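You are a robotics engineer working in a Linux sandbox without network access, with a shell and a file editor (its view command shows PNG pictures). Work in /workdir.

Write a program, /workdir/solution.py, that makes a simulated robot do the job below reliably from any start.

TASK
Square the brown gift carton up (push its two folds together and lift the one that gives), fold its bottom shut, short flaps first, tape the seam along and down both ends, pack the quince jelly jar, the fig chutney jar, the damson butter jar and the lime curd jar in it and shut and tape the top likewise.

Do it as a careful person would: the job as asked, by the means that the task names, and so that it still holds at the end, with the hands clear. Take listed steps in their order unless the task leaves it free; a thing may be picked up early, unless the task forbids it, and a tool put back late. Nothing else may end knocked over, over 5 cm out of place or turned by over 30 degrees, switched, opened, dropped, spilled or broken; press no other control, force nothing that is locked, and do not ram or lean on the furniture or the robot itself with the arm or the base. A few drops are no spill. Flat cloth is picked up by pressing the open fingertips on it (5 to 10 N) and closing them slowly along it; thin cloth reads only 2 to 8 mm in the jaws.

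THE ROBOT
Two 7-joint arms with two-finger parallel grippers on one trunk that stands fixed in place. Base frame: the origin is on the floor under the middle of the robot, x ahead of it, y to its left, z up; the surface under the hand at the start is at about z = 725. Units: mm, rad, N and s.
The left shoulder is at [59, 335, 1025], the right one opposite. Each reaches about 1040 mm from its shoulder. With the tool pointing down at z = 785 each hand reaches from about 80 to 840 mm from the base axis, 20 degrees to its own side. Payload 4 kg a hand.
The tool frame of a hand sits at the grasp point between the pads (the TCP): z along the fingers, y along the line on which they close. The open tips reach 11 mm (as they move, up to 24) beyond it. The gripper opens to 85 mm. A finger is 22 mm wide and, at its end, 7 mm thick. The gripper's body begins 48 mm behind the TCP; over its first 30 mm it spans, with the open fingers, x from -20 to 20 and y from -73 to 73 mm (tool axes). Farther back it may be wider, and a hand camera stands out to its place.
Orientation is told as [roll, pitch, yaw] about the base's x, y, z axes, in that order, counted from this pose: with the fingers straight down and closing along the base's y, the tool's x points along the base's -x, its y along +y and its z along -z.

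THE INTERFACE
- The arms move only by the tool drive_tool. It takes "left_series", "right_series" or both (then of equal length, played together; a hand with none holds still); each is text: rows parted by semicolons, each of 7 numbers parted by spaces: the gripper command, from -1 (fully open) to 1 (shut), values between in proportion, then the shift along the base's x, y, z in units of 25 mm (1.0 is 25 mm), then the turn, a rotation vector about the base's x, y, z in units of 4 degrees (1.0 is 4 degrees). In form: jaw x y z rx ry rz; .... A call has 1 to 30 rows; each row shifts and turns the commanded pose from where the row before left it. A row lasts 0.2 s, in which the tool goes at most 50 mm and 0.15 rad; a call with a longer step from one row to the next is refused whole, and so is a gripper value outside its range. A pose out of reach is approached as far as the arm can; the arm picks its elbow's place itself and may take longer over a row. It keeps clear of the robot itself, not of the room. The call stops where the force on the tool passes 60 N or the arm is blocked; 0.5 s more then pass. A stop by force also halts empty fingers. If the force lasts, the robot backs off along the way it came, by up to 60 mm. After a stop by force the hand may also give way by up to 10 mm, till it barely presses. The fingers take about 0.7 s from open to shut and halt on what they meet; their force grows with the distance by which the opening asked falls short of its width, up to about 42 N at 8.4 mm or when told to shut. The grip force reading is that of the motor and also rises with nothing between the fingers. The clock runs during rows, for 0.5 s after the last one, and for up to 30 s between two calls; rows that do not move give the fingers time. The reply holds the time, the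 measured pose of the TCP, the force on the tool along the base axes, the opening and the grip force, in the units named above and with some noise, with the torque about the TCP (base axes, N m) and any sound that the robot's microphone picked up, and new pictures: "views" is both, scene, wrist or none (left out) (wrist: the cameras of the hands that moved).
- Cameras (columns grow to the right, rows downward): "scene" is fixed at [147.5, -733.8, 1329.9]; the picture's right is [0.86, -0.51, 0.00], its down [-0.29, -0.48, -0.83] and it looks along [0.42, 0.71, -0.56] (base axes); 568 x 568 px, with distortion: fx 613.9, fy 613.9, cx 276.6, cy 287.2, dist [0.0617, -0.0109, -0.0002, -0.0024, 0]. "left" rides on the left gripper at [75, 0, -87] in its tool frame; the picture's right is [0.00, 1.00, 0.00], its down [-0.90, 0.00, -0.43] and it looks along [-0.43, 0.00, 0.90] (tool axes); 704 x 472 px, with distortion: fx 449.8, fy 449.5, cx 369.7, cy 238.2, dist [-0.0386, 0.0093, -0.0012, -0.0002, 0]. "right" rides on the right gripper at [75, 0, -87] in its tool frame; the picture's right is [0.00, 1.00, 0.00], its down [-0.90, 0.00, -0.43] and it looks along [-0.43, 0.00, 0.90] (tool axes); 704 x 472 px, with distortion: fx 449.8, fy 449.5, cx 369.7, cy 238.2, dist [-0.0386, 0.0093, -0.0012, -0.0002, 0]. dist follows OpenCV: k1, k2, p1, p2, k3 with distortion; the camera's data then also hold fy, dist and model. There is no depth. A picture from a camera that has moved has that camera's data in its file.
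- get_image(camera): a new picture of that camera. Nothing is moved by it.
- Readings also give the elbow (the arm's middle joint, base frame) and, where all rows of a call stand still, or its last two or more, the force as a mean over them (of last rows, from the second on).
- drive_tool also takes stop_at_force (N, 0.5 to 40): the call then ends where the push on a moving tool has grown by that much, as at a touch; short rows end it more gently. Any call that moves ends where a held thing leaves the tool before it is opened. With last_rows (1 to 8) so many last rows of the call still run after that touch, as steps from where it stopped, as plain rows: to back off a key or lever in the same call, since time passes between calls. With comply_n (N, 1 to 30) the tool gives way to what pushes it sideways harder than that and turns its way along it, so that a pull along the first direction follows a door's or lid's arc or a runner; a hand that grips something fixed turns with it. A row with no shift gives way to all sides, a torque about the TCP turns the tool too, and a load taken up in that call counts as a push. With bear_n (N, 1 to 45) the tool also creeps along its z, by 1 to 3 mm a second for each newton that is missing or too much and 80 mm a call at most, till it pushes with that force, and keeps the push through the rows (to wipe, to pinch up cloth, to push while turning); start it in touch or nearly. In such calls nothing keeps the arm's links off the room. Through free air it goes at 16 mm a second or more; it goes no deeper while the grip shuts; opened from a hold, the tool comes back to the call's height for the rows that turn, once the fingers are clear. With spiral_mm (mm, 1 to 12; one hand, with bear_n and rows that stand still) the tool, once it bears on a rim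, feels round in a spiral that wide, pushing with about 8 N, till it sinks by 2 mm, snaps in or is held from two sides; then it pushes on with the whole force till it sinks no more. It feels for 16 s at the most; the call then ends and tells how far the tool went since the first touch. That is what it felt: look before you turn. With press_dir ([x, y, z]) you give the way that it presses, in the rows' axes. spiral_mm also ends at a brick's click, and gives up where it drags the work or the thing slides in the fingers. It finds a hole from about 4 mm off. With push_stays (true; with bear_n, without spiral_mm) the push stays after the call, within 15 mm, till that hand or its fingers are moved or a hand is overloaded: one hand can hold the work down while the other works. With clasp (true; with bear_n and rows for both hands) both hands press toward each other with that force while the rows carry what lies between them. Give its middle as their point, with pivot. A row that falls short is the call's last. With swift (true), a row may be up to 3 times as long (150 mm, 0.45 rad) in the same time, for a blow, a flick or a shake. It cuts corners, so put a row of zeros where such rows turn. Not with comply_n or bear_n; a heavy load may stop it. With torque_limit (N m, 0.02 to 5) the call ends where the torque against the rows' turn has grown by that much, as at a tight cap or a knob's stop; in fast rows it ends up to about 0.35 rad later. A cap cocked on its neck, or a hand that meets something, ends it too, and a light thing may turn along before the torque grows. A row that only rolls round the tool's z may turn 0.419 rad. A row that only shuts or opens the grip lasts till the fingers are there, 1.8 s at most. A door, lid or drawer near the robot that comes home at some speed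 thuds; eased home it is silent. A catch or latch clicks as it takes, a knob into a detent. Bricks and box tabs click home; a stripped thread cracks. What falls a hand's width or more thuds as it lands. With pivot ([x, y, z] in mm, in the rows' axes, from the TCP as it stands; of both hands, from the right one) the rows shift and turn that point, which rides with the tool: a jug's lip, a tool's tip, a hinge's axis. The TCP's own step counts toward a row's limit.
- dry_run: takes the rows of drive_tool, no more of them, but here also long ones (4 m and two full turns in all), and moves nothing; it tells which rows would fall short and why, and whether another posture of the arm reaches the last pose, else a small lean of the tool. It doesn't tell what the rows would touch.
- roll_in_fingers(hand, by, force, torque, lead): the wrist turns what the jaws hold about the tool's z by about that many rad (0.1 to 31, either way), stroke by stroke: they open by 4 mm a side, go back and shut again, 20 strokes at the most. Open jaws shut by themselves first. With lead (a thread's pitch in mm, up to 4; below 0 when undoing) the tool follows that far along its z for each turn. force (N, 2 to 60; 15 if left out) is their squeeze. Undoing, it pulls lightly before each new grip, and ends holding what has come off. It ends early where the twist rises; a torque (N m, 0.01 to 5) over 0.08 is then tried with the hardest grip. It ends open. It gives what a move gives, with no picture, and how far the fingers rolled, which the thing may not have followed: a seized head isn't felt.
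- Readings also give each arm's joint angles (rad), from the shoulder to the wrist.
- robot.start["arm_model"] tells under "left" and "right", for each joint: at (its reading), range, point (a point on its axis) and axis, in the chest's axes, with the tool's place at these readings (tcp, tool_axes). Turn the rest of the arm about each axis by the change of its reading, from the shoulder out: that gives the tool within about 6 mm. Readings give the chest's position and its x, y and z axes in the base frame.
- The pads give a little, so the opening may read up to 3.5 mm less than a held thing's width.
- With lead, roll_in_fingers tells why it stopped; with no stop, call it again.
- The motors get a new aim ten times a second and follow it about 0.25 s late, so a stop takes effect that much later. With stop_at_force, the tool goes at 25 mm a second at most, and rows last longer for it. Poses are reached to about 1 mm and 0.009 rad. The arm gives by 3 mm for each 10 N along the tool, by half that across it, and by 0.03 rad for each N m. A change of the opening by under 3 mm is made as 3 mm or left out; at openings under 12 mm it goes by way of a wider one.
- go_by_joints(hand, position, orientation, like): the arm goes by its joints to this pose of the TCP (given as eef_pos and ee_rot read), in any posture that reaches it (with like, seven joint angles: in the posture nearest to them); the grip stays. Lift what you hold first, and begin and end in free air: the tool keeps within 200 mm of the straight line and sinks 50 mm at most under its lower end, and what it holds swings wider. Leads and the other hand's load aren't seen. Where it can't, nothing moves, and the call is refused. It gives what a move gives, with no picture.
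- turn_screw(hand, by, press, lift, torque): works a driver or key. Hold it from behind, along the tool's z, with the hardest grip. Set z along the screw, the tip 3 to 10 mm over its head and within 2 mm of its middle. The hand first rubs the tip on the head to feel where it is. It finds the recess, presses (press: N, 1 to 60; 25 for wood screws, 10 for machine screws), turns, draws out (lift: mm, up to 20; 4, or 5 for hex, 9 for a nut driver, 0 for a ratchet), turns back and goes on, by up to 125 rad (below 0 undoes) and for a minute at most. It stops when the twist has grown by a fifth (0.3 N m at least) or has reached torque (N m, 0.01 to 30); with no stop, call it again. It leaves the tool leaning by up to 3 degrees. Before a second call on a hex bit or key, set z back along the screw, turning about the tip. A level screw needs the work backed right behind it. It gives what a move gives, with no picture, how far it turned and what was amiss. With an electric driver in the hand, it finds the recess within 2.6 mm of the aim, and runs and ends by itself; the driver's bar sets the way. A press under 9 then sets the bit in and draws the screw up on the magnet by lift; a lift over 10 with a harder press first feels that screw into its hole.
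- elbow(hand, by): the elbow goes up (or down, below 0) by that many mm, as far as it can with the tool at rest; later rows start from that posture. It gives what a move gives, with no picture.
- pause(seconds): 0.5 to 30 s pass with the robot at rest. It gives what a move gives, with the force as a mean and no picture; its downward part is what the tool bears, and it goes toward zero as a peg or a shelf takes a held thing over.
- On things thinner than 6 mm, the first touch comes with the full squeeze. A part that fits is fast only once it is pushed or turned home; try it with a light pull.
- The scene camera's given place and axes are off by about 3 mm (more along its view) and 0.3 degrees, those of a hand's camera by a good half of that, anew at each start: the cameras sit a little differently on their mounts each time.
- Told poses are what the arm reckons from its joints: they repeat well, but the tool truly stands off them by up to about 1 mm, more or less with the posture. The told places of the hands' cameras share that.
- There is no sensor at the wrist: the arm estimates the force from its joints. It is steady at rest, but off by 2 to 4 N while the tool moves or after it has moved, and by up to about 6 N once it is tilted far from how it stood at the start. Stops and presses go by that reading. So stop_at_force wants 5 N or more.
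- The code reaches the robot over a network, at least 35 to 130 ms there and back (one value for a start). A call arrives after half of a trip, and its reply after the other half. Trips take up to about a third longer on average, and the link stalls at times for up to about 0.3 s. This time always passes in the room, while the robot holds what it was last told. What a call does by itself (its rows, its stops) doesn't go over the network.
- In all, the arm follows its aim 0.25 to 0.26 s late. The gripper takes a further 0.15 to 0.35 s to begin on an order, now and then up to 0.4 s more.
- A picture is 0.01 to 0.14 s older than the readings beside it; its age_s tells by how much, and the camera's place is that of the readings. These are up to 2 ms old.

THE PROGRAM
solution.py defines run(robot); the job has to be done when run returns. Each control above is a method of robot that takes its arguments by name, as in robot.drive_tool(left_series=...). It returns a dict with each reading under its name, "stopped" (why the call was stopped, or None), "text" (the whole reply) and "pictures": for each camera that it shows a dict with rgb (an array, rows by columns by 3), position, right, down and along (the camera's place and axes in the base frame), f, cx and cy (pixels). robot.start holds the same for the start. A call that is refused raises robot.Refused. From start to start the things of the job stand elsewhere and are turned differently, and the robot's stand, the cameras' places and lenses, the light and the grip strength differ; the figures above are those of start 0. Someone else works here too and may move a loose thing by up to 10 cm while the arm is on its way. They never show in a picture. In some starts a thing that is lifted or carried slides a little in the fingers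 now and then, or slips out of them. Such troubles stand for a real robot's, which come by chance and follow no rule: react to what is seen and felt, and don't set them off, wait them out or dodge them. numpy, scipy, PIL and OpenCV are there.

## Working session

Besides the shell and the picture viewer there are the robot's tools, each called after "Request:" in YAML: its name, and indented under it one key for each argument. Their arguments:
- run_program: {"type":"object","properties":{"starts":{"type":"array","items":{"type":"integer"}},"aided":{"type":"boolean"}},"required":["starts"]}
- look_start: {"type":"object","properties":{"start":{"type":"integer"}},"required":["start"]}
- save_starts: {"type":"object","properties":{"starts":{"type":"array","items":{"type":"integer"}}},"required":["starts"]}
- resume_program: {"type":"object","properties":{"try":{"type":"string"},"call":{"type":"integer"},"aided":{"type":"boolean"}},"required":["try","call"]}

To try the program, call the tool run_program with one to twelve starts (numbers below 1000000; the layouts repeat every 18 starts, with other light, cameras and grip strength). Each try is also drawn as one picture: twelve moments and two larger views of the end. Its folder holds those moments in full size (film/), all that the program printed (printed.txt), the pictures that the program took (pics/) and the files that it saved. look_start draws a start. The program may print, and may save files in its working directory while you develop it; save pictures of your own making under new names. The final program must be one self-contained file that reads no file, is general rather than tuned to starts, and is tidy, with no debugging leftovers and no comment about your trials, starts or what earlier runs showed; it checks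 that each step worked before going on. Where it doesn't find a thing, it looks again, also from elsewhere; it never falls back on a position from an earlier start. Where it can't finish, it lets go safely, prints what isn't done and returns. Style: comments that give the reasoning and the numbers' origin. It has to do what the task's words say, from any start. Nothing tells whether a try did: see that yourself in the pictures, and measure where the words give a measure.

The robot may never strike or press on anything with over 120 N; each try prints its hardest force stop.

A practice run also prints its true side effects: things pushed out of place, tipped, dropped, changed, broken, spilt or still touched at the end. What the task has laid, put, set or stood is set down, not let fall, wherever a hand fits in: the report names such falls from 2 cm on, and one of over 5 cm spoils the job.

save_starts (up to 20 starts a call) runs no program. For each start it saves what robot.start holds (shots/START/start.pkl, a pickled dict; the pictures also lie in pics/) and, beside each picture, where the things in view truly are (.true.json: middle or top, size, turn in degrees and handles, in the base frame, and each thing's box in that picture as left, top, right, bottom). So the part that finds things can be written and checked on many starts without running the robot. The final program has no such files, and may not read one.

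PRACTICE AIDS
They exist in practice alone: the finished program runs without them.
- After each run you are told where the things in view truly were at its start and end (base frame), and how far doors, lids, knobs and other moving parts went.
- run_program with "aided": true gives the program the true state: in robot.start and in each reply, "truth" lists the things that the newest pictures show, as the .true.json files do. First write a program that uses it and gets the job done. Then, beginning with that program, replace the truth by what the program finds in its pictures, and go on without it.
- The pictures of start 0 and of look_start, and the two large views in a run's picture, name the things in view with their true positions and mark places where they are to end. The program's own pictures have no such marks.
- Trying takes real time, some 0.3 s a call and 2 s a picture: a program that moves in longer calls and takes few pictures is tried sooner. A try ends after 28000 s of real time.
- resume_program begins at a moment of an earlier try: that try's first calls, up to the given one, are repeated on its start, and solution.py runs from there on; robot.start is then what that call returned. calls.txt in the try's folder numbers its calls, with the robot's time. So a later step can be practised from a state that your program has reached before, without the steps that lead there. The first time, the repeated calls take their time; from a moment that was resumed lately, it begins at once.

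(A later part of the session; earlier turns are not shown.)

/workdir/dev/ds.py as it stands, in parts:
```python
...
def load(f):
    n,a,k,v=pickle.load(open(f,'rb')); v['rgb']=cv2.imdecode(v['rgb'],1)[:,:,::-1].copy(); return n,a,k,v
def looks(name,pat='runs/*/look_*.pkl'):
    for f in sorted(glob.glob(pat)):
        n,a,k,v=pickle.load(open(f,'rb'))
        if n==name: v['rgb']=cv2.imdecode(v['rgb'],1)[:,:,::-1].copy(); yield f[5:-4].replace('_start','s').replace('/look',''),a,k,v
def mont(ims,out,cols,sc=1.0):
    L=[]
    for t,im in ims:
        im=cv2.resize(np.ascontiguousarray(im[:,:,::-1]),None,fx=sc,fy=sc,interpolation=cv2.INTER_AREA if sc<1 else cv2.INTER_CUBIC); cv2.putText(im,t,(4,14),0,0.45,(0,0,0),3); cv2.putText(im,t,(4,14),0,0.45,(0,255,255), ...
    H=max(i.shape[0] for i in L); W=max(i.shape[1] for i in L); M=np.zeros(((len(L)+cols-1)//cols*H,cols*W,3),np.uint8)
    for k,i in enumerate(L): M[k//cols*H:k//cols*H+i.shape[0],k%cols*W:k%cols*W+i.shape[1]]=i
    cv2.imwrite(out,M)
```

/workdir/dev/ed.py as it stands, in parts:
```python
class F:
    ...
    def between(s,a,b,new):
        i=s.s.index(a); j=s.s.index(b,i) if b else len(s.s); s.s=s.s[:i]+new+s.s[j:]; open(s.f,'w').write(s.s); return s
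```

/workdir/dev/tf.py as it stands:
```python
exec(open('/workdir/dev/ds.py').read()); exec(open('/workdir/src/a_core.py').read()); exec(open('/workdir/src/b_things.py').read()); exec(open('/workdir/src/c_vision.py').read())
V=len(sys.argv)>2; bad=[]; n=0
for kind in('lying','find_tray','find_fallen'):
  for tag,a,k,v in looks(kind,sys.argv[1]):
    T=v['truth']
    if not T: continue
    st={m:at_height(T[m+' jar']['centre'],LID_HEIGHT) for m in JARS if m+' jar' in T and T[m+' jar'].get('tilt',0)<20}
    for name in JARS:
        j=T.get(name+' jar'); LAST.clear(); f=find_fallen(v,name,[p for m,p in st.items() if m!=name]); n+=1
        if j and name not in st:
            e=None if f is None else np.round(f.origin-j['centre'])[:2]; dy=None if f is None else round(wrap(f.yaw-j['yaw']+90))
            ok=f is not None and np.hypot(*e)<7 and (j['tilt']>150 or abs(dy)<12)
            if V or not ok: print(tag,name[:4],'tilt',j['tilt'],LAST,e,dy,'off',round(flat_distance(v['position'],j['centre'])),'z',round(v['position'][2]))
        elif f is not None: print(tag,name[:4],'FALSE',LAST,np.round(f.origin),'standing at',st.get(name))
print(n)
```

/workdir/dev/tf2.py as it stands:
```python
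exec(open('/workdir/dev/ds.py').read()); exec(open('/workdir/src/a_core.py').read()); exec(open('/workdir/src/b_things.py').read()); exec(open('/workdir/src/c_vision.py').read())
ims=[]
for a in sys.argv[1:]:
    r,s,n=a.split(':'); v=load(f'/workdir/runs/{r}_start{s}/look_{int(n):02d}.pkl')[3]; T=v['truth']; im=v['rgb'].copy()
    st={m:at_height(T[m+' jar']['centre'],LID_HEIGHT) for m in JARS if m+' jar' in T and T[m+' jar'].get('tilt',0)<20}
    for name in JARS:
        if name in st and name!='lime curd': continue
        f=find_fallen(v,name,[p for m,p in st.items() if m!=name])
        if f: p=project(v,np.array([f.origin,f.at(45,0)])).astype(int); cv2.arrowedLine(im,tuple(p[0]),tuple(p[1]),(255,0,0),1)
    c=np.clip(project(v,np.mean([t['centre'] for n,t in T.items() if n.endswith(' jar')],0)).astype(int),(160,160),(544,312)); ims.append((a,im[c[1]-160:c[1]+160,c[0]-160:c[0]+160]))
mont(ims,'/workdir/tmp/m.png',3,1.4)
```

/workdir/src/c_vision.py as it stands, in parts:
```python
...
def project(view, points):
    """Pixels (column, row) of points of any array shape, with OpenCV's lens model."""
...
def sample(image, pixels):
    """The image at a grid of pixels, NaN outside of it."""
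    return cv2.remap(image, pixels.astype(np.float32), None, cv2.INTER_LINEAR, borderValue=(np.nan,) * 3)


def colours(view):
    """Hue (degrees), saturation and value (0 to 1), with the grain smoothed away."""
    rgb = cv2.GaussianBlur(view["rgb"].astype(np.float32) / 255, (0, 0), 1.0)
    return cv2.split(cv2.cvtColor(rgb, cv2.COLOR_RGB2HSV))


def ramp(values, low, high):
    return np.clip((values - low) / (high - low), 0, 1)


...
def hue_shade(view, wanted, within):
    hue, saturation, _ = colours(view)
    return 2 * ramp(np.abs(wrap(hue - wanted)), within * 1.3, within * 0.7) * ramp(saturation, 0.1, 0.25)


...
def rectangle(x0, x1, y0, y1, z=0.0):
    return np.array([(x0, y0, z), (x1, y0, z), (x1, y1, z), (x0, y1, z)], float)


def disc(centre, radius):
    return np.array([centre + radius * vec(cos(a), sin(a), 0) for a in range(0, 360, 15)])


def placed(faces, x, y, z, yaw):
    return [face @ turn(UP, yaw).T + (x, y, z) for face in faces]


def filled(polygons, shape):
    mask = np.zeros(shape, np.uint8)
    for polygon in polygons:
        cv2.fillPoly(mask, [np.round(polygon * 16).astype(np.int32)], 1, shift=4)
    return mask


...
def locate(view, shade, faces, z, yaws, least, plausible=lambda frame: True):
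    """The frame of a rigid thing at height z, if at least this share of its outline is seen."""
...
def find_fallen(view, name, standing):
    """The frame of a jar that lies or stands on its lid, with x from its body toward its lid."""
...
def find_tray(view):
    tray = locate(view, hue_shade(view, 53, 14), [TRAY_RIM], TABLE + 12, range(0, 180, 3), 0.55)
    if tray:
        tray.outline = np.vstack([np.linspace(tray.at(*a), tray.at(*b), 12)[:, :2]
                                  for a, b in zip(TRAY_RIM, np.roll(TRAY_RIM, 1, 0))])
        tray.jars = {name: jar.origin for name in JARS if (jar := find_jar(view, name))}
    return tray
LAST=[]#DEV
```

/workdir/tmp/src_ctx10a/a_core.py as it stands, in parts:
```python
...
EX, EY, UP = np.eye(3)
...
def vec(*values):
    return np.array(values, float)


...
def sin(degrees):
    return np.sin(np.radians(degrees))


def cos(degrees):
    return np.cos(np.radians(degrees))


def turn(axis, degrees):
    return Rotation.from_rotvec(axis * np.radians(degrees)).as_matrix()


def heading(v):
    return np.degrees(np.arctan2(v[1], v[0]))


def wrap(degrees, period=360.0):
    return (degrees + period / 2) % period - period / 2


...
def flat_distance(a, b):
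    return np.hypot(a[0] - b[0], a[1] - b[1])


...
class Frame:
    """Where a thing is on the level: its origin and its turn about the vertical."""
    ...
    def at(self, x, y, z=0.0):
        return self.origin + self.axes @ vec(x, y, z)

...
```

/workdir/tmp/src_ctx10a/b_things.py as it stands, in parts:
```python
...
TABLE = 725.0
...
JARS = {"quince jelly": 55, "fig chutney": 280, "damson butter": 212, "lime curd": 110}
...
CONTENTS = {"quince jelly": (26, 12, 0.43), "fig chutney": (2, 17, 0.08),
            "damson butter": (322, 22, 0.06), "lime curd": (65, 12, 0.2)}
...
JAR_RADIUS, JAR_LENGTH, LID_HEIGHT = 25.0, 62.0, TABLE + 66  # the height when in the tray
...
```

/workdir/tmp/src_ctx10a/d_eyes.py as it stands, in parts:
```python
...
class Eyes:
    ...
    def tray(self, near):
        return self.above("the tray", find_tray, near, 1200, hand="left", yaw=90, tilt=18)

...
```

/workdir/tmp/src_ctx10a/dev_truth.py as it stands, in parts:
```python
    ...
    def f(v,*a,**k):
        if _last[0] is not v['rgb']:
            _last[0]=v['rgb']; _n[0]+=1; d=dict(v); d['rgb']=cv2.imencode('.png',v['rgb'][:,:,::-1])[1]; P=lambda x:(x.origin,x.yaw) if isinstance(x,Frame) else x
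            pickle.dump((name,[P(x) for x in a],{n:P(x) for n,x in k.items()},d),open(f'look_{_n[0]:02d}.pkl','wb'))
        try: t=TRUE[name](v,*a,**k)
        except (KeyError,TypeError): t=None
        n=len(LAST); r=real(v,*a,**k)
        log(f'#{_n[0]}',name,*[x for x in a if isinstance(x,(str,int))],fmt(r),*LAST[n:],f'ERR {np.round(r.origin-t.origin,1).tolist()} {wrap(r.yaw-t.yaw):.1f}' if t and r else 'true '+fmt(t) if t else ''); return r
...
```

```bash
cd /workdir && python - <<'E'
exec(open('/workdir/dev/ed.py').read())
r=F('c_vision.py')
r.between('def find_fallen(','def find_tray(','''def find_fallen(view, name):
    """The frame of a jar that lies or stands on its lid, with x from its body toward its lid."""
    hue, saturation, value = colours(view)
    wanted, within, chroma = CONTENTS[name]
    contents = (ramp(np.abs(wrap(hue - wanted)), within * 1.2, within * 0.8)
                * ramp(saturation * value, chroma * 0.8, chroma * 1.2))
    white = ramp(saturation, 0.25, 0.15) * ramp(value, 0.55, 0.7)
    lid = hue_shade(view, JARS[name], 14 if name == "quince jelly" else 28) * value
    # The table beside the carton, in cells of 2 mm at the height of a lying jar's axis.
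    ground = np.moveaxis(np.mgrid[290:790:2, -280:480:2], 0, -1)
    ground = np.dstack([ground, np.full(ground.shape[:2], JAR_AXIS)])
    contents, white, lids = (np.nan_to_num(sample(image, project(view, ground))) for image in (contents, white, lid))
    contents = cv2.morphologyEx(contents, cv2.MORPH_OPEN, np.ones((3, 3)))
    body = np.maximum(contents, white * cv2.dilate(contents, np.ones((17, 17))))  # with its label
    blob = (cv2.blur(body, (23, 23)) - cv2.blur(body, (57, 57))) * (cv2.blur(contents, (27, 27)) > 0.2)
    blob *= 1 + 0.4 * (cv2.blur(lids, (41, 41)) > 0.03)  # a glaring patch of the tray has no lid
    LAST.append(round(float(blob.max()),2))#DEV
    if blob.max() < 0.45:
        return None
    centre = ground[np.unravel_index(blob.argmax(), blob.shape)]
    for _ in range(3):
        centre = np.average(ground, (0, 1), body * (np.linalg.norm(ground - centre, axis=2) < 40))
    yaws = np.arange(0, 360, 5)

    def band(x):
        points = np.array([(x + dx, y, np.sqrt(JAR_RADIUS ** 2 - y ** 2)) for dx in (-3, 0, 3) for y in range(-20, 21, 5)])
        return np.nan_to_num(sample(lid, project(view, np.array([centre + points @ turn(UP, yaw).T for yaw in yaws])))).mean(1)

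    # The lid shows as a band 9 mm wide. A yellow one is told from the tray beyond by being lighter.
    seen = band(31) - band(44)
    seen = np.maximum(seen - (seen.max() + np.percentile(seen, 85)) / 2, 0) + 1e-9
    yaw = heading((seen @ cos(yaws), seen @ sin(yaws)))
    return Frame(Frame(centre, yaw).at(4, 0), yaw)


''')
r=F('b_things.py')
r('JAR_RADIUS, JAR_LENGTH, LID_HEIGHT = 25.0, 62.0, TABLE + 66  # the height when in the tray','JAR_RADIUS = 25.0\nLID_HEIGHT, JAR_AXIS = TABLE + 66, TABLE + 29  # in the tray, standing and lying')
E
sed -i 's/find_fallen(v,name,\[p for m,p in st.items() if m!=name\])/find_fallen(v,name)/' dev/tf.py dev/tf2.py; sed -i "s/if name in st and name!='lime curd': continue/if name in st: continue/" dev/tf2.py; python dev/tf2.py 058:101:11 058:101:19 058:101:15 058:101:20 058:101:18 058:101:13 058:101:17 058:101:14 058:103:12
```

```text
(no output)
```

View /workdir/tmp/m.png

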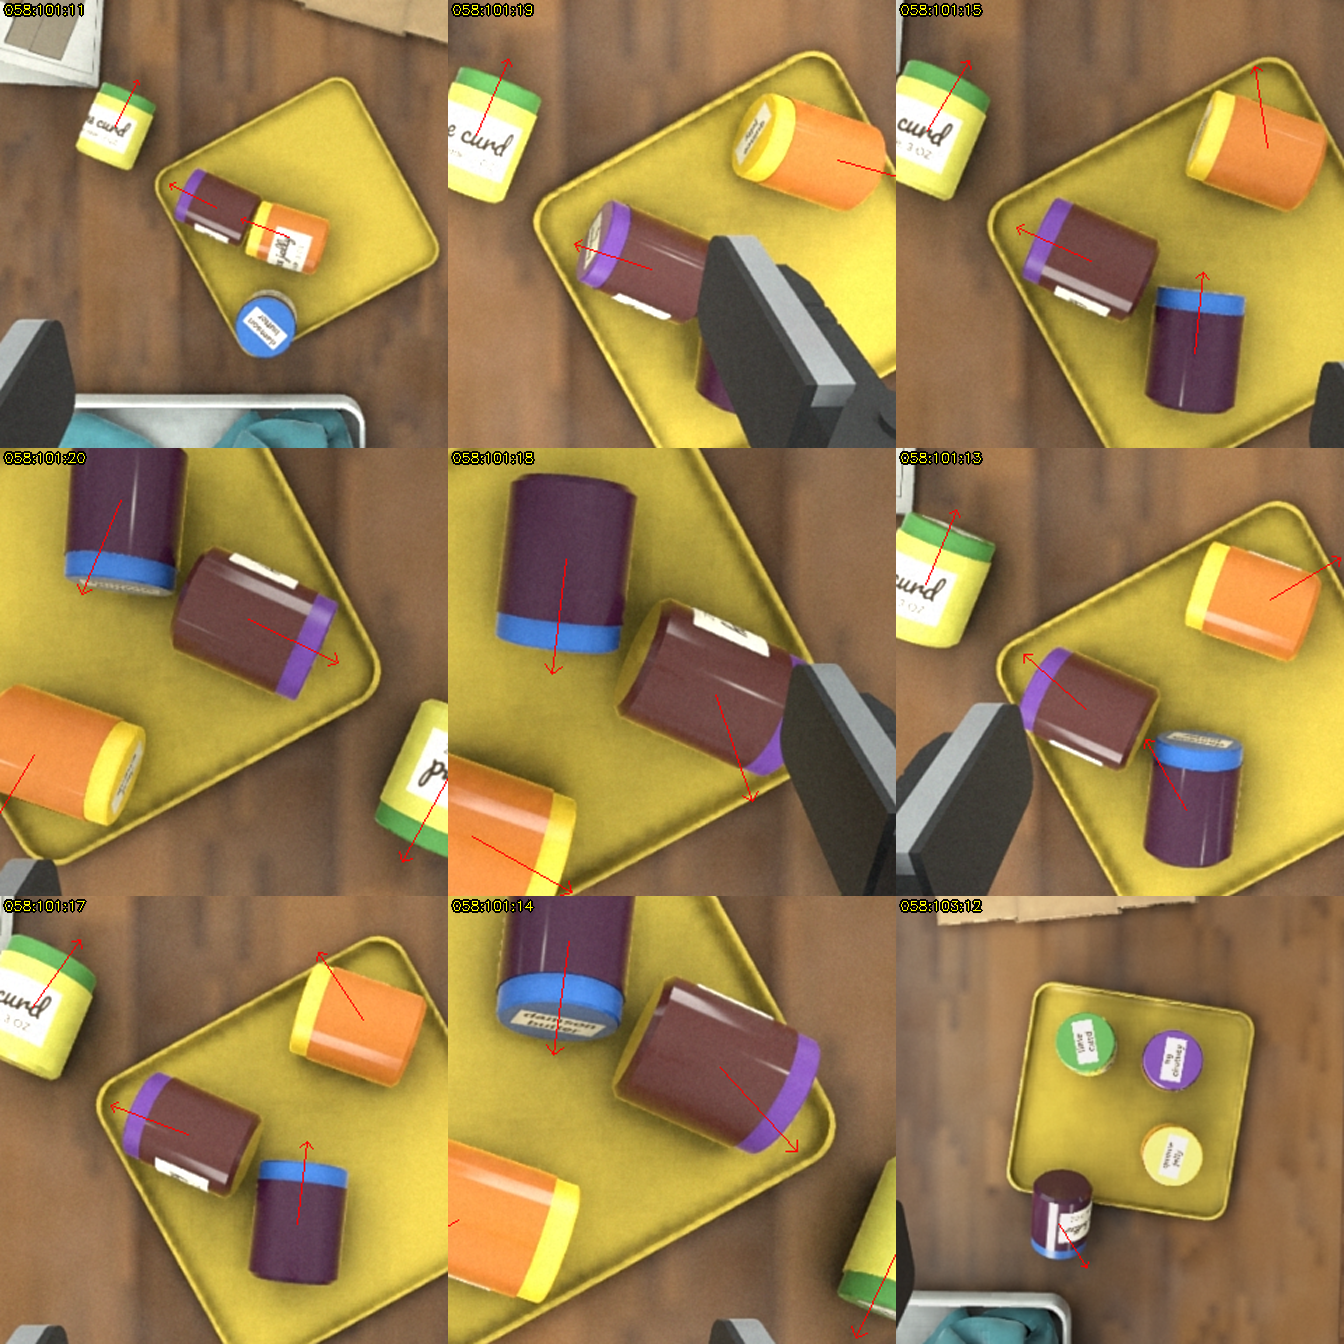

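```bash
cd /workdir && python - <<'E'
exec(open('/workdir/dev/ed.py').read())
r=F('c_vision.py')
r.between('def find_fallen(','def find_tray(','''def find_fallen(view, name):
    """The frame of a jar that lies, with x toward its lid, or of one that stands on its lid."""
    hue, saturation, value = colours(view)
    wanted, within, chroma = CONTENTS[name]
    contents = (ramp(np.abs(wrap(hue - wanted)), within * 1.2, within * 0.8)
                * ramp(saturation * value, chroma * 0.8, chroma * 1.2))
    label = ramp(saturation, 0.25, 0.15) * ramp(value, 0.55, 0.7)
    shade = cv2.morphologyEx(2 * np.maximum(contents, label), cv2.MORPH_CLOSE, np.ones((7, 7)))

    def mean_over(image, jar, xs):
        """On the upper side of the glass, at these places along its axis."""
        points = [[jar.at(x, JAR_RADIUS * sin(a), JAR_RADIUS * cos(a)) for a in range(-60, 61, 10)] for x in xs]
        return np.mean(sample(image, project(view, np.array(points))))

    # Without its lid a lying jar looks square, so the lid then tells which way it points.
    # A yellow lid is lighter than the tray.
    lying = [rectangle(-26, 26, -JAR_RADIUS, JAR_RADIUS) @ turn(EX, a) for a in (-30, 0, 30)]
    lid = hue_shade(view, JARS[name], 28) * value
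    for faces, yaws in ((lying, range(0, 90, 6)), ([disc(35 * UP, JAR_RADIUS)], [0])):
        if jar := locate(view, shade, faces, JAR_AXIS, yaws, 0.6,
                         lambda jar: mean_over(contents, jar, range(-22, 23, 4)) > 0.15):
            jar = max((Frame(jar.origin, jar.yaw + a) for a in (0, 90, 180, 270)),
                      key=lambda jar: mean_over(lid, jar, (29, 31, 33)))
            return Frame(jar.at(4, 0), jar.yaw)
    return None


''')
E
python dev/tf2.py 058:101:11 058:101:19 058:101:15 058:101:20 058:101:18 058:101:13 058:103:19 058:103:14 058:102:13;  python dev/tf.py 'runs/058*/look_*.pkl' | grep -vE 'lime tilt 90 .*\] -?1[67][0-9] ' | cut -c1-120
```

```text
058s100_01 dams FALSE [0.42, 0.67, 0.33, 0.38, 0.4, 0.0, 1.0] [464. 164. 754.] standing at [389.  61. 791.]
058s100_02 dams FALSE [0.35, 0.32, 0.39, 0.53, 0.0, 1.0] [463. 163. 754.] standing at [389.  61. 791.]
058s100_03 dams FALSE [0.35, 0.32, 0.53, 0.47, 1.0] [478. 164. 754.] standing at [389.  61. 791.]
058s100_04 dams FALSE [0.36, 0.31, 0.31, 0.5, 1.0] [479. 164. 754.] standing at [391.  81. 791.]
058s100_05 dams FALSE [0.36, 0.32, 0.33, 0.53, 1.0] [478. 165. 754.] standing at [392.  80. 791.]
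058s100_05 lime FALSE [0.36, 0.32, 0.55, 0.53, 1.0] [487.  80. 754.] standing at [371. 145. 791.]
058s100_06 dams FALSE [0.35, 0.33, 0.48, 0.52, 1.0] [485. 170. 754.] standing at [392.  80. 791.]
058s100_07 lime FALSE [0.35, 0.33, 0.53, 0.54, 1.0] [486.  79. 754.] standing at [368. 149. 791.]
058s100_09 fig  tilt 116 [0.69] [16.  2.] -2 off 120 z 1300
058s100_10 quin tilt 90 [0.75] [0. 1.] -180 off 62 z 1300
058s100_10 fig  tilt 116 [0.65] [16.  2.] -2 off 119 z 1300
058s100_11 quin tilt 90 [0.87] [ 2. -0.] 180 off 1 z 1100
058s100_11 fig  tilt 116 [0.44, 0.35, 0.29, 0.16, 0.23, 0.0, 0.71] [-121. -217.] -2 off 181 z 1100
058s100_11 dams tilt 176 [0.33, 0.44, 0.16, 0.35, 0.29, 0.23, 0.0, 0.17] None None off 110 z 1100
058s100_12 quin tilt 90 [0.49, 0.14, 0.35, 0.37, 0.29, 0.0, 0.0, 0.0] None None off 1 z 1000
058s100_12 fig  tilt 116 [0.53, 0.45, 0.31, 0.35, 0.57, 0.0, 0.23, 0.0] None None off 180 z 1000
058s100_12 dams tilt 176 [0.53, 0.43, 0.35, 0.35, 0.0, 0.23, 0.0, 0.0] None None off 110 z 1000
058s100_13 quin tilt 90 [0.51, 0.57, 0.44, 0.27, 0.21, 0.0, 0.0, 0.0] None None off 181 z 1100
058s100_13 fig  tilt 116 [0.73] [9. 1.] 3 off 1 z 1100
058s100_13 dams tilt 176 [0.39, 0.57, 0.44, 0.28, 0.0, 0.19, 0.0, 0.0] None None off 252 z 1100
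058s100_14 quin tilt 90 [0.47, 0.4, 0.22, 0.39, 0.0, 0.0, 0.0, 0.0] None None off 180 z 1001
058s100_14 dams tilt 176 [0.47, 0.4, 0.22, 0.39, 0.0, 0.0, 0.0, 0.0] None None off 252 z 1001
058s100_15 quin tilt 90 [0.94] [2. 0.] -179 off 110 z 1100
058s100_15 fig  tilt 116 [0.46, 0.28, 0.11, 0.16, 1.0, 0.25, 0.0, 0.0] None None off 252 z 1100
058s100_16 quin tilt 90 [0.53, 0.4, 0.34, 0.25, 0.0, 0.0, 0.0, 0.0] None None off 110 z 1000
058s100_16 fig  tilt 116 [0.35, 0.34, 0.15, 0.23, 1.0, 0.0, 0.0, 0.0] None None off 252 z 1000
058s101_01 lime FALSE [0.42, 0.42, 0.36, 0.42, 1.0] [525. 154. 754.] standing at [638. 123. 791.]
058s101_02 lime FALSE [0.48, 0.39, 0.42, 0.48, 1.0] [523. 155. 754.] standing at [638. 123. 791.]
058s101_03 lime FALSE [0.54, 0.39, 0.4, 0.45, 1.0] [523. 156. 754.] standing at [638. 123. 791.]
058s101_04 lime FALSE [0.55, 0.38, 0.38, 0.44, 1.0] [523. 156. 754.] standing at [638. 123. 791.]
058s101_05 lime FALSE [0.41, 0.35, 0.4, 0.46, 1.0] [523. 155. 754.] standing at [639. 123. 791.]
058s101_06 quin tilt 90 [0.86] [ 3. -2.] -179 off 11 z 1301
058s101_07 quin tilt 90 [0.75] [ 3. -2.] -179 off 11 z 1301
058s101_08 quin tilt 90 [0.86] [ 3. -2.] -179 off 11 z 1299
058s101_09 quin tilt 90 [0.84] [ 3. -2.] 180 off 27 z 1299
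058s101_09 lime tilt 115 [0.65] [10. -9.] 49 off 111 z 1299
058s101_10 quin tilt 90 [0.82] [ 3. -3.] 179 off 38 z 1299
058s101_10 fig  tilt 90 [0.78] [ 8. -2.] 0 off 70 z 1299
058s101_10 lime tilt 90 [0.97] [ 3. -1.] -180 off 174 z 1299
058s101_11 quin tilt 90 [0.84] [ 3. -2.] 180 off 19 z 1300
058s101_11 fig  tilt 90 [0.79] [ 8. -2.] -1 off 67 z 1300
058s101_11 lime tilt 90 [0.98] [ 3. -1.] -180 off 175 z 1300
058s101_12 fig  tilt 90 [0.77] [ 8. -2.] -1 off 66 z 1300
058s101_12 dams tilt 90 [0.44, 0.37, 0.46, 0.36, 0.52, 0.35, 0.31, 0.29] None None off 40 z 1300
058s101_13 fig  tilt 90 [0.46, 0.36, 0.43, 0.34, 0.44, 0.0, 0.0, 0.0] None None off 107 z 1100
058s101_13 dams tilt 90 [0.51, 0.36, 0.43, 0.37, 0.0, 0.0, 0.0, 0.0] None None off 112 z 1100
058s101_14 fig  tilt 90 [0.39, 0.29, 0.34, 0.37, 0.0, 0.0, 0.0, 0.0] None None off 107 z 1000
058s101_14 dams tilt 90 [0.54, 0.34, 0.37, 0.18, 0.0, 0.0, 0.0, 0.0] None None off 112 z 1000
058s101_14 lime tilt 90 [0.69, 0.34, 0.37, 0.18, 0.0, 0.0, 0.0, 0.0] None None off 178 z 1000
058s101_15 quin tilt 90 [0.55, 0.43, 0.28, 0.26, 0.4, 0.0, 0.0, 0.0] None None off 107 z 1099
058s101_15 lime tilt 90 [0.8] [ 3. -1.] -180 off 114 z 1099
058s101_16 quin tilt 90 [0.42, 0.24, 0.22, 0.37, 0.0, 0.0, 0.1, 0.0] None None off 106 z 1001
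058s101_16 fig  tilt 90 [0.4, 0.36, 0.22, 0.34, 0.33, 0.0, 0.0, 0.0] None None off 1 z 1001
058s101_16 dams tilt 90 [0.57, 0.22, 0.39, 0.34, 0.0, 0.0, 0.23, 0.0] None None off 74 z 1001
058s101_16 lime tilt 90 [0.3, 0.18, 0.2, 0.34, 0.0, 0.0, 0.1, 0.0] None None off 114 z 1001
058s101_17 quin tilt 90 [0.57, 0.41, 0.23, 0.29, 0.25, 0.0, 0.0, 0.0] None None off 112 z 1099
058s101_17 fig  tilt 90 [0.47, 0.41, 0.23, 0.4, 0.46, 0.0, 0.0, 0.0] None None off 73 z 1099
058s101_17 dams tilt 90 [0.74] [ 7. -0.] 0 off 0 z 1099
058s101_17 lime tilt 90 [0.72] [ 3. -1.] 180 off 188 z 1099
058s101_18 quin tilt 90 [0.4, 0.54, 0.64, 0.56, 0.29, 0.0, 0.0, 0.0] None None off 110 z 1000
058s101_18 fig  tilt 90 [0.29, 0.33, 0.54, 0.64, 0.0, 0.0, 0.0, 0.0] None None off 72 z 1000
058s101_18 dams tilt 90 [0.58, 0.18, 0.54, 0.64, 0.29, 0.0, 0.0, 0.0] None None off 1 z 1000
058s101_18 lime tilt 90 [0.54, 0.64, 0.56, 0.6, 0.0, 0.0, 0.0, 0.0] None None off 187 z 1000
058s101_19 quin tilt 90 [0.65] [-14.   7.] 92 off 178 z 1100
058s101_19 fig  tilt 90 [0.58, 0.48, 0.37, 0.44, 0.0, 0.23, 0.25, 0.0] None None off 115 z 1100
058s101_19 dams tilt 90 [0.48, 0.37, 0.44, 0.39, 0.23, 0.25, 0.0, 0.15] None None off 188 z 1100
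058s101_20 quin tilt 90 [0.6, 0.41, 0.31, 0.43, 0.21, 0.0, 0.0, 0.23] None None off 110 z 1044
058s101_20 fig  tilt 90 [0.22, 0.41, 0.31, 0.43, 0.42, 0.0, 0.0, 0.23] None None off 33 z 1044
058s101_20 dams tilt 90 [0.64, 0.41, 0.31, 0.43, 0.0, 0.0, 0.0, 0.23] None None off 105 z 1044
058s101_20 lime tilt 90 [0.93] [0. 2.] -180 off 85 z 1044
058s102_01 lime FALSE [0.63] [530.  76. 754.] standing at [509. 209. 791.]
058s102_02 lime FALSE [0.5, 0.59, 0.35, 0.46, 1.0] [522.  82. 754.] standing at [509. 209. 791.]
058s102_03 lime FALSE [0.45, 0.44, 0.3, 0.46, 1.0] [522.  82. 754.] standing at [509. 209. 791.]
058s102_04 dams tilt 90 [0.6, 0.2, 0.39, 0.4, 0.5, 1.0, 0.0, 0.29] None None off 98 z 1300
058s102_04 lime FALSE [0.5, 0.45, 0.45, 0.55, 1.0] [523.  82. 754.] standing at [509. 209. 791.]
058s102_05 dams tilt 90 [0.58, 0.34, 0.44, 0.4, 0.46, 0.94, 0.0, 0.25] None None off 98 z 1301
058s102_05 lime FALSE [0.42, 0.47, 0.34, 0.44, 1.0] [523.  82. 754.] standing at [513. 192. 791.]
058s102_06 dams tilt 87 [0.5, 0.4, 0.36, 0.46, 0.52, 1.0, 0.0, 0.26] None None off 78 z 1300
058s102_06 lime FALSE [0.58, 0.44, 0.4, 0.36, 1.0] [540.  83. 754.] standing at [512. 191. 791.]
058s102_07 dams tilt 87 [0.48, 0.35, 0.41, 0.45, 0.6] [-5.  1.] -23 off 79 z 1300
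058s102_07 lime FALSE [0.52, 0.51, 0.35, 0.41, 1.0] [541.  84. 754.] standing at [510. 204. 791.]
058s102_08 dams tilt 87 [0.51, 0.35, 0.45, 0.41, 0.46, 0.98, 0.0, 0.25] None None off 79 z 1301
058s102_08 lime FALSE [0.83] [436. 152. 754.] standing at [510. 204. 791.]
058s102_09 dams tilt 87 [0.49, 0.38, 0.46, 0.37, 0.48, 1.0, 0.0, 0.19] None None off 79 z 1300
058s102_09 lime FALSE [0.65] [432. 149. 754.] standing at [510. 203. 791.]
058s102_10 dams tilt 87 [0.53, 0.41, 0.38, 0.26, 0.65] [-5.  1.] -23 off 78 z 1301
058s102_10 lime FALSE [0.45, 0.35, 0.5, 0.53, 1.0] [541.  85. 754.] standing at [510. 203. 791.]
058s102_11 dams tilt 87 [0.51, 0.38, 0.46, 0.4, 0.5, 0.98, 0.0, 0.0] None None off 78 z 1300
058s102_11 lime FALSE [0.54, 0.46, 0.38, 0.46, 1.0] [541.  85. 754.] standing at [511. 202. 791.]
058s102_12 fig  FALSE [0.37, 0.76] [485.  76. 754.] standing at [593. 156. 791.]
058s102_12 dams tilt 87 [0.52, 0.38, 0.15, 0.23, 0.4, 0.0, 0.0, 0.0] None None off 1 z 1101
058s102_12 lime FALSE [0.38, 0.49, 0.34, 0.27, 1.0] [541.  84. 754.] standing at [511. 202. 791.]
058s102_13 dams tilt 87 [0.42, 0.17, 0.31, 0.28, 0.33, 0.0, 0.0, 0.0] None None off 1 z 999
058s102_13 lime FALSE [0.53, 0.37, 0.17, 0.18, 1.0] [543.  88. 754.] standing at [511. 202. 791.]
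058s103_01 lime FALSE [0.58, 0.25, 0.49, 0.43, 1.0] [433. 273. 754.] standing at [506. 176. 791.]
058s103_02 lime FALSE [0.61] [427. 276. 754.] standing at [506. 176. 791.]
058s103_03 lime FALSE [0.6] [427. 277. 754.] standing at [506. 176. 791.]
058s103_04 lime FALSE [0.57, 0.47, 0.53, 0.31, 1.0] [432. 271. 754.] standing at [506. 176. 791.]
058s103_05 lime FALSE [0.57, 0.49, 0.54, 0.41, 1.0] [431. 271. 754.] standing at [505. 177. 791.]
058s103_06 lime FALSE [0.52, 0.32, 0.45, 0.51, 1.0] [432. 270. 754.] standing at [505. 177. 791.]
058s103_07 lime FALSE [0.58, 0.53, 0.49, 0.34, 1.0] [432. 270. 754.] standing at [505. 177. 791.]
058s103_08 lime FALSE [0.61] [428. 276. 754.] standing at [505. 177. 791.]
058s103_09 lime FALSE [0.6, 0.53, 0.56, 0.38, 1.0] [432. 270. 754.] standing at [504. 178. 791.]
058s103_10 lime FALSE [0.41, 0.33, 0.51, 0.44, 1.0] [435. 267. 754.] standing at [504. 178. 791.]
058s103_11 lime FALSE [0.54, 0.48, 0.51, 0.29, 1.0] [436. 267. 754.] standing at [505. 178. 791.]
058s103_12 dams tilt 117 [0.56, 0.54, 0.36, 0.36, 0.6] [-2.  2.] 122 off 113 z 1300
058s103_12 lime FALSE [0.58, 0.54, 0.46, 0.36, 1.0] [435. 267. 754.] standing at [505. 177. 791.]
058s103_13 dams tilt 117 [0.41, 0.34, 0.51, 0.36, 0.58, 0.33, 0.0, 0.35] None None off 112 z 1299
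058s103_14 dams tilt 117 [0.61] [1. 5.] 116 off 112 z 1300
058s103_15 dams tilt 117 [0.7] [1. 7.] 116 off 112 z 1300
058s103_16 dams tilt 117 [0.26, 0.28, 0.47, 0.3, 0.0, 0.0, 0.88, 0.0] None None off 229 z 1100
058s103_17 dams tilt 117 [0.52, 0.34, 0.27, 0.37, 0.58, 0.0, 0.0, 0.0] None None off 229 z 1000
058s103_17 lime tilt 90 [0.25, 0.21, 0.34, 0.37, 0.54, 0.0, 0.0, 0.0] None None off 212 z 1000
058s103_18 quin tilt 180 [0.21, 0.27, 0.37, 0.36, 0.6, 0.25, 0.0, 0.17] None None off 230 z 1100
058s103_18 dams tilt 117 [0.64] [0. 5.] 115 off 1 z 1100
058s103_18 lime tilt 90 [0.67] [-2. -8.] -180 off 75 z 1100
058s103_19 quin tilt 180 [0.35, 0.42, 0.36, 0.53, 0.19, 0.0, 0.0, 0.0] None None off 230 z 1001
058s103_19 dams tilt 117 [0.57, 0.35, 0.42, 0.36, 0.35, 0.0, 0.0, 0.0] None None off 1 z 1001
058s103_19 lime tilt 90 [0.6, 0.35, 0.42, 0.31, 0.0, 0.19, 0.0, 0.0] None None off 75 z 1001
058s103_20 quin tilt 180 [0.42, 0.88, 0.38, 0.27, 0.59, 0.0, 0.17, 0.0] None None off 212 z 1101
058s103_20 dams tilt 117 [0.46, 0.88, 0.43, 0.42, 0.44, 0.17, 0.0, 0.0] None None off 75 z 1101
058s103_20 lime tilt 90 [0.84] [ 0. -4.] -180 off 0 z 1101
058s103_21 quin tilt 180 [0.35, 0.37, 0.17, 0.29, 0.0, 0.0, 0.0, 0.0] None None off 213 z 1000
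058s103_21 dams tilt 117 [0.41, 0.35, 0.37, 0.17, 0.0, 0.0, 0.0, 0.0] None None off 75 z 1000
058s103_21 lime tilt 90 [0.61] [0. 2.] -180 off 0 z 1000
280
```

View /workdir/tmp/m.png

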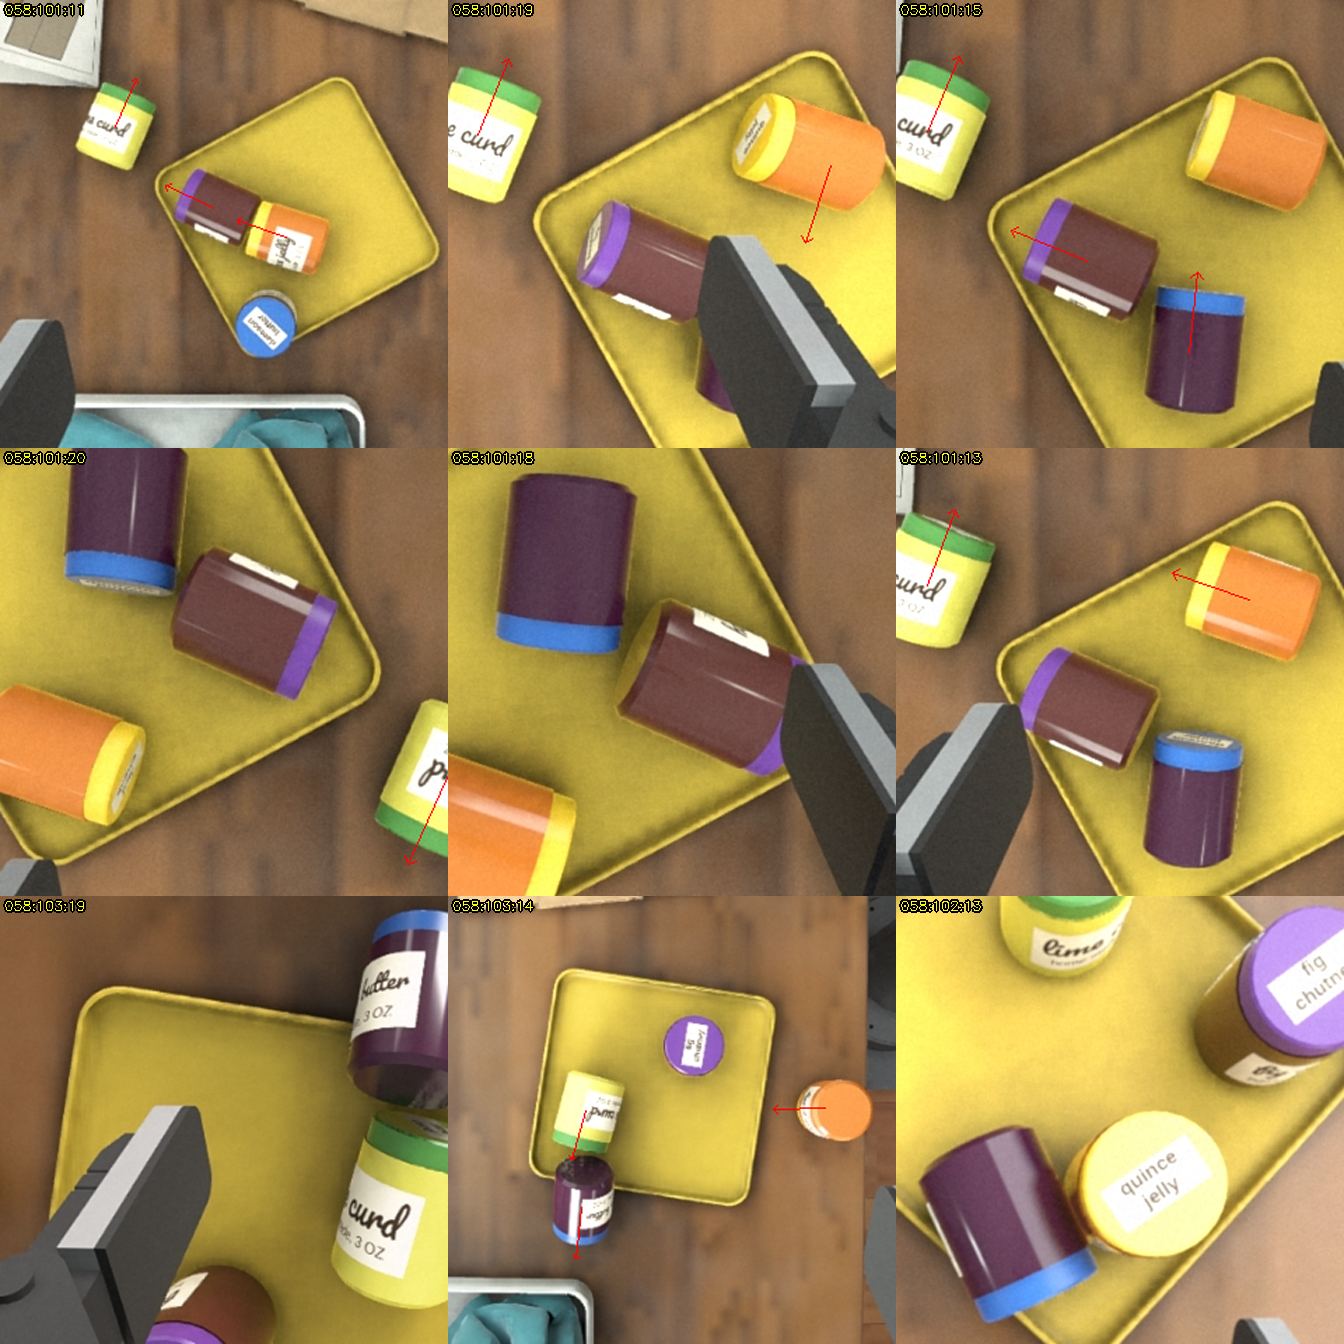

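```bash
cd /workdir && python - <<'E'
exec(open('/workdir/dev/ed.py').read())
r=F('c_vision.py')
r("lying = [rectangle(-26, 26, -JAR_RADIUS, JAR_RADIUS) @ turn(EX, a) for a in (-30, 0, 30)]","lying = [rectangle(-26, 26, -24, 24) @ turn(EX, a) for a in range(0, 180, 30)]")
r("([disc(35 * UP, JAR_RADIUS)], [0])):","([disc(z * UP, 24) for z in (-15, 10, 35)], [0])):")
r("JAR_AXIS, yaws, 0.6,","JAR_AXIS, yaws, 0.5,")
E
cat > dev/tf.py <<'E'
exec(open('/workdir/dev/ds.py').read()); exec(open('/workdir/src/a_core.py').read()); exec(open('/workdir/src/b_things.py').read()); exec(open('/workdir/src/c_vision.py').read())
n=0
for kind in('lying','find_fallen'):
  for tag,a,k,v in looks(kind,sys.argv[1]):
    T=v['truth']
    for name in JARS:
        j=T.get(name+' jar')
        if not j or j.get('tilt',0)<20 or v['position'][2]<1090 or flat_distance(v['position'],j['centre'])>0.35*(v['position'][2]-754): continue
        LAST.clear(); f=find_fallen(v,name); n+=1
        e=None if f is None else np.round(f.origin-j['centre'])[:2]; dy=None if f is None else round(wrap(f.yaw-j['yaw']+90,180))
        ok=f is not None and np.hypot(*e)<7 and (j['tilt']>150 or abs(dy)<12)
        if not ok: print(tag,name[:4],j['tilt'],LAST[:5],e,dy,round(v['position'][2]))
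print(n)
E
python dev/tf.py 'runs/058*/look_*.pkl'
```

```text
058s100_09 fig  116 [0.59] [18.  3.] 1 1300
058s100_10 fig  116 [0.63] [18.  2.] 0 1300
058s100_11 dams 176 [0.45, 0.5, 0.11, 0.43, 0.37] None None 1100
058s100_13 fig  116 [0.67] [9. 2.] 2 1100
058s101_09 lime 115 [0.48, 0.37, 0.41, 0.37, 0.35] None None 1299
058s101_10 fig  90 [0.72] [10. -3.] 0 1299
058s101_11 fig  90 [0.86] [10. -3.] -1 1300
058s101_12 fig  90 [0.85] [10. -3.] -1 1300
058s101_13 fig  90 [0.39, 0.2, 0.35, 0.37, 0.26] None None 1100
058s101_13 dams 90 [0.4, 0.2, 0.35, 0.26, 0.31] None None 1100
058s101_15 quin 90 [0.34, 0.33, 0.3, 0.27, 0.3] None None 1099
058s101_15 fig  90 [0.64] [ 7. -1.] -3 1099
058s101_17 quin 90 [0.39, 0.38, 0.23, 0.16, 0.29] None None 1099
058s101_17 fig  90 [0.64] [9. 1.] -89 1099
058s101_19 fig  90 [0.33, 0.55, 0.46, 0.47, 0.3] None None 1100
058s102_04 dams 90 [0.6] [-11.  -6.] 5 1300
058s102_05 dams 90 [0.56] [-10.  -6.] 7 1301
058s102_06 dams 87 [0.53] [-10.  -6.] -4 1300
058s102_07 dams 87 [0.54] [-10.  -4.] -7 1300
058s102_08 dams 87 [0.58] [-10.  -5.] -6 1301
058s102_09 dams 87 [0.52] [-10.  -5.] -7 1300
058s102_10 dams 87 [0.57] [-10.  -5.] -9 1301
058s102_11 dams 87 [0.56] [-10.  -5.] -6 1300
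058s102_12 dams 87 [0.4, 0.32, 0.19, 0.19, 0.41] None None 1101
058s103_12 dams 117 [0.78] [6. 6.] 26 1300
058s103_13 dams 117 [0.47, 0.41, 0.56, 0.29, 0.47] None None 1299
058s103_14 dams 117 [0.52] [ 1. -1.] -61 1300
058s103_15 dams 117 [0.58] [ 1. -1.] -62 1300
058s103_18 dams 117 [0.58] [1. 6.] -64 1100
058s103_18 lime 90 [0.52] [-2. -8.] 0 1100
058s103_20 dams 117 [0.47, 0.78, 0.41, 0.29, 0.5] None None 1101
62
```

```bash
cd /workdir && cat > /tmp/s.py <<'E'
exec(open('/workdir/dev/ds.py').read()); exec(open('/workdir/src/a_core.py').read()); exec(open('/workdir/src/b_things.py').read()); exec(open('/workdir/src/c_vision.py').read())
ims=[]; G={}
_l=locate
def locate(view,shade,faces,*a): G.setdefault('s',shade); G.setdefault('f',faces); return _l(view,shade,faces,*a)
for a in sys.argv[1:]:
    r,s,n,name=a.split(':'); name=[j for j in JARS if j.startswith(name)][0]; v=load(f'/workdir/runs/{r}_start{s}/look_{int(n):02d}.pkl')[3]; T=v['truth']; G.clear(); find_fallen(v,name)
    j=T[name+' jar']; c=np.clip(project(v,vec(*j['centre'])).astype(int),(70,70),(634,402)); sl=np.s_[c[1]-70:c[1]+70,c[0]-70:c[0]+70]
    m=filled([project(v,f) for f in placed(G['f'],*j['centre'],j['yaw']+90)],G['s'].shape); e=cv2.morphologyEx(m,cv2.MORPH_GRADIENT,np.ones((2,2)))>0
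    im=np.dstack([G['s']*127]*3).astype(np.uint8); im[e]=(255,0,0); ims+=[(a,v['rgb'][sl]),('',im[sl])]
mont(ims,'/workdir/tmp/m.png',6,1.5)
E
python /tmp/s.py 058:101:13:fig 058:101:13:dam 058:101:15:qui 058:101:11:fig 058:102:12:dam 058:103:18:lime
```

```text
(no output)
```

View /workdir/tmp/m.png

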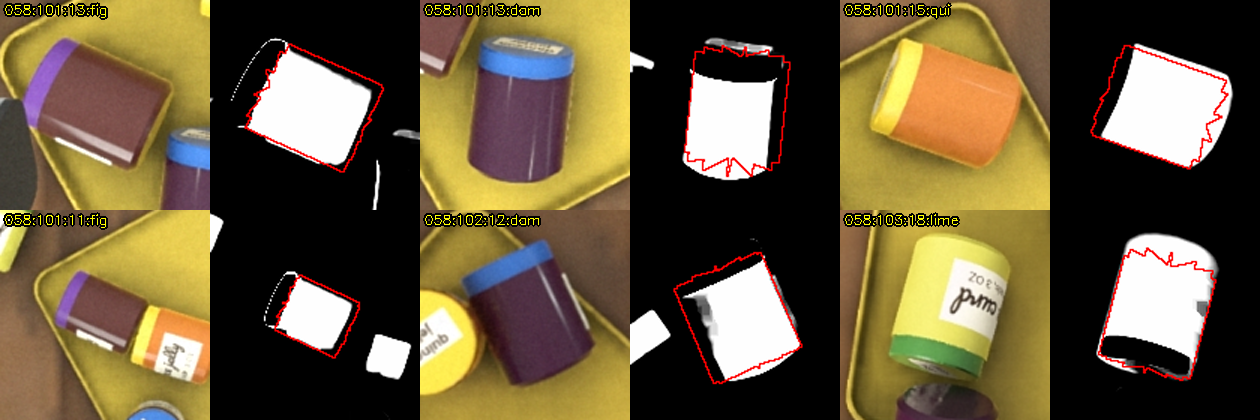

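```bash
cd /workdir && python - <<'E'
exec(open('/workdir/dev/ed.py').read())
r=F('c_vision.py')
r("lying = [rectangle(-26, 26, -24, 24) @ turn(EX, a) for a in range(0, 180, 30)]","lying = ([rectangle(-23, 23, -23, 23) @ turn(EX, a) for a in (-30, 0, 30)]\n             + [disc(z * UP, 23) @ turn(EY, 90) for z in (-23, 23)])")
r("([disc(z * UP, 24) for z in (-15, 10, 35)], [0])):","([disc(z * UP, 23) for z in (-10, 10, 33)], [0])):")
r("mean_over(lid, jar, (29, 31, 33))","mean_over(lid, jar, (27, 29, 31))")
r("jar.at(4, 0), jar.yaw","jar.at(5, 0), jar.yaw")
r("range(-22, 23, 4)","range(-20, 21, 4)")
E
python dev/tf.py 'runs/058*/look_*.pkl'
```

```text
058s100_09 fig  116 [0.67] [17.  3.] -1 1300
058s100_10 fig  116 [0.69] [17.  2.] -1 1300
058s100_11 dams 176 [0.31, 0.64, 0.38, 0.21, 0.34] None None 1100
058s100_13 fig  116 [0.83] [8. 2.] 3 1100
058s100_15 quin 90 [0.48, 0.38, 0.0, 0.19, 0.22] None None 1100
058s101_09 lime 115 [0.64] [ 11. -10.] 51 1299
058s101_10 fig  90 [0.8] [10. -3.] 0 1299
058s101_11 fig  90 [0.78] [ 9. -3.] -2 1300
058s101_12 fig  90 [0.78] [ 9. -3.] -2 1300
058s101_13 fig  90 [0.43, 0.41, 0.28, 0.32, 0.26] None None 1100
058s101_15 quin 90 [0.46, 0.28, 0.45, 0.4, 0.27] None None 1099
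058s101_15 fig  90 [0.69] [ 7. -2.] -2 1099
058s101_17 quin 90 [0.36, 0.24, 0.2, 0.25, 0.25] None None 1099
058s101_17 fig  90 [0.61] [12. -3.] 0 1099
058s102_04 dams 90 [0.68] [ -4. -10.] 4 1300
058s102_05 dams 90 [0.52] [-6. -9.] 7 1301
058s102_06 dams 87 [0.68] [-2. -9.] -2 1300
058s102_07 dams 87 [0.55] [-5. -7.] -11 1300
058s102_08 dams 87 [0.61] [-3. -7.] -4 1301
058s102_09 dams 87 [0.64] [-1. -7.] 0 1300
058s102_10 dams 87 [0.57] [-4. -7.] -9 1301
058s102_11 dams 87 [0.56] [-4. -7.] -7 1300
058s103_12 dams 117 [0.55] [ 2. 11.] -62 1300
058s103_13 dams 117 [0.29, 0.46, 0.59, 0.46, 0.51] [-1.  4.] -58 1299
058s103_14 dams 117 [0.52] [2. 3.] -61 1300
058s103_15 dams 117 [0.46, 0.46, 0.57, 0.61, 0.52] [-1.  3.] -58 1300
058s103_18 dams 117 [0.54] [1. 5.] -64 1100
058s103_20 dams 117 [0.35, 0.76, 0.43, 0.21, 0.44] None None 1101
62
```

```bash
cd /workdir && sed -i 's/(lying, range(0, 90, 6))/(lying, range(0, 180, 6))/' src/c_vision.py && python dev/tf.py 'runs/058*/look_*.pkl' | grep -v ' 1[23][09][019]$'
```

```text
058s100_11 dams 176 [0.23, 0.64, 0.38, 0.21, 0.34] None None 1100
058s100_13 fig  116 [0.83] [8. 2.] 3 1100
058s100_15 quin 90 [0.48, 0.38, 0.22, 0.27, 0.22] None None 1100
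058s101_17 quin 90 [0.47, 0.24, 0.2, 0.25, 0.25] None None 1099
058s101_19 fig  90 [0.39, 0.55, 0.46, 0.43, 0.34] None None 1100
058s102_12 dams 87 [0.5, 0.35, 0.34, 0.21, 0.37] None None 1101
058s103_18 dams 117 [0.54] [1. 5.] -64 1100
058s103_20 dams 117 [0.53] [-3.  7.] 25 1101
62
```

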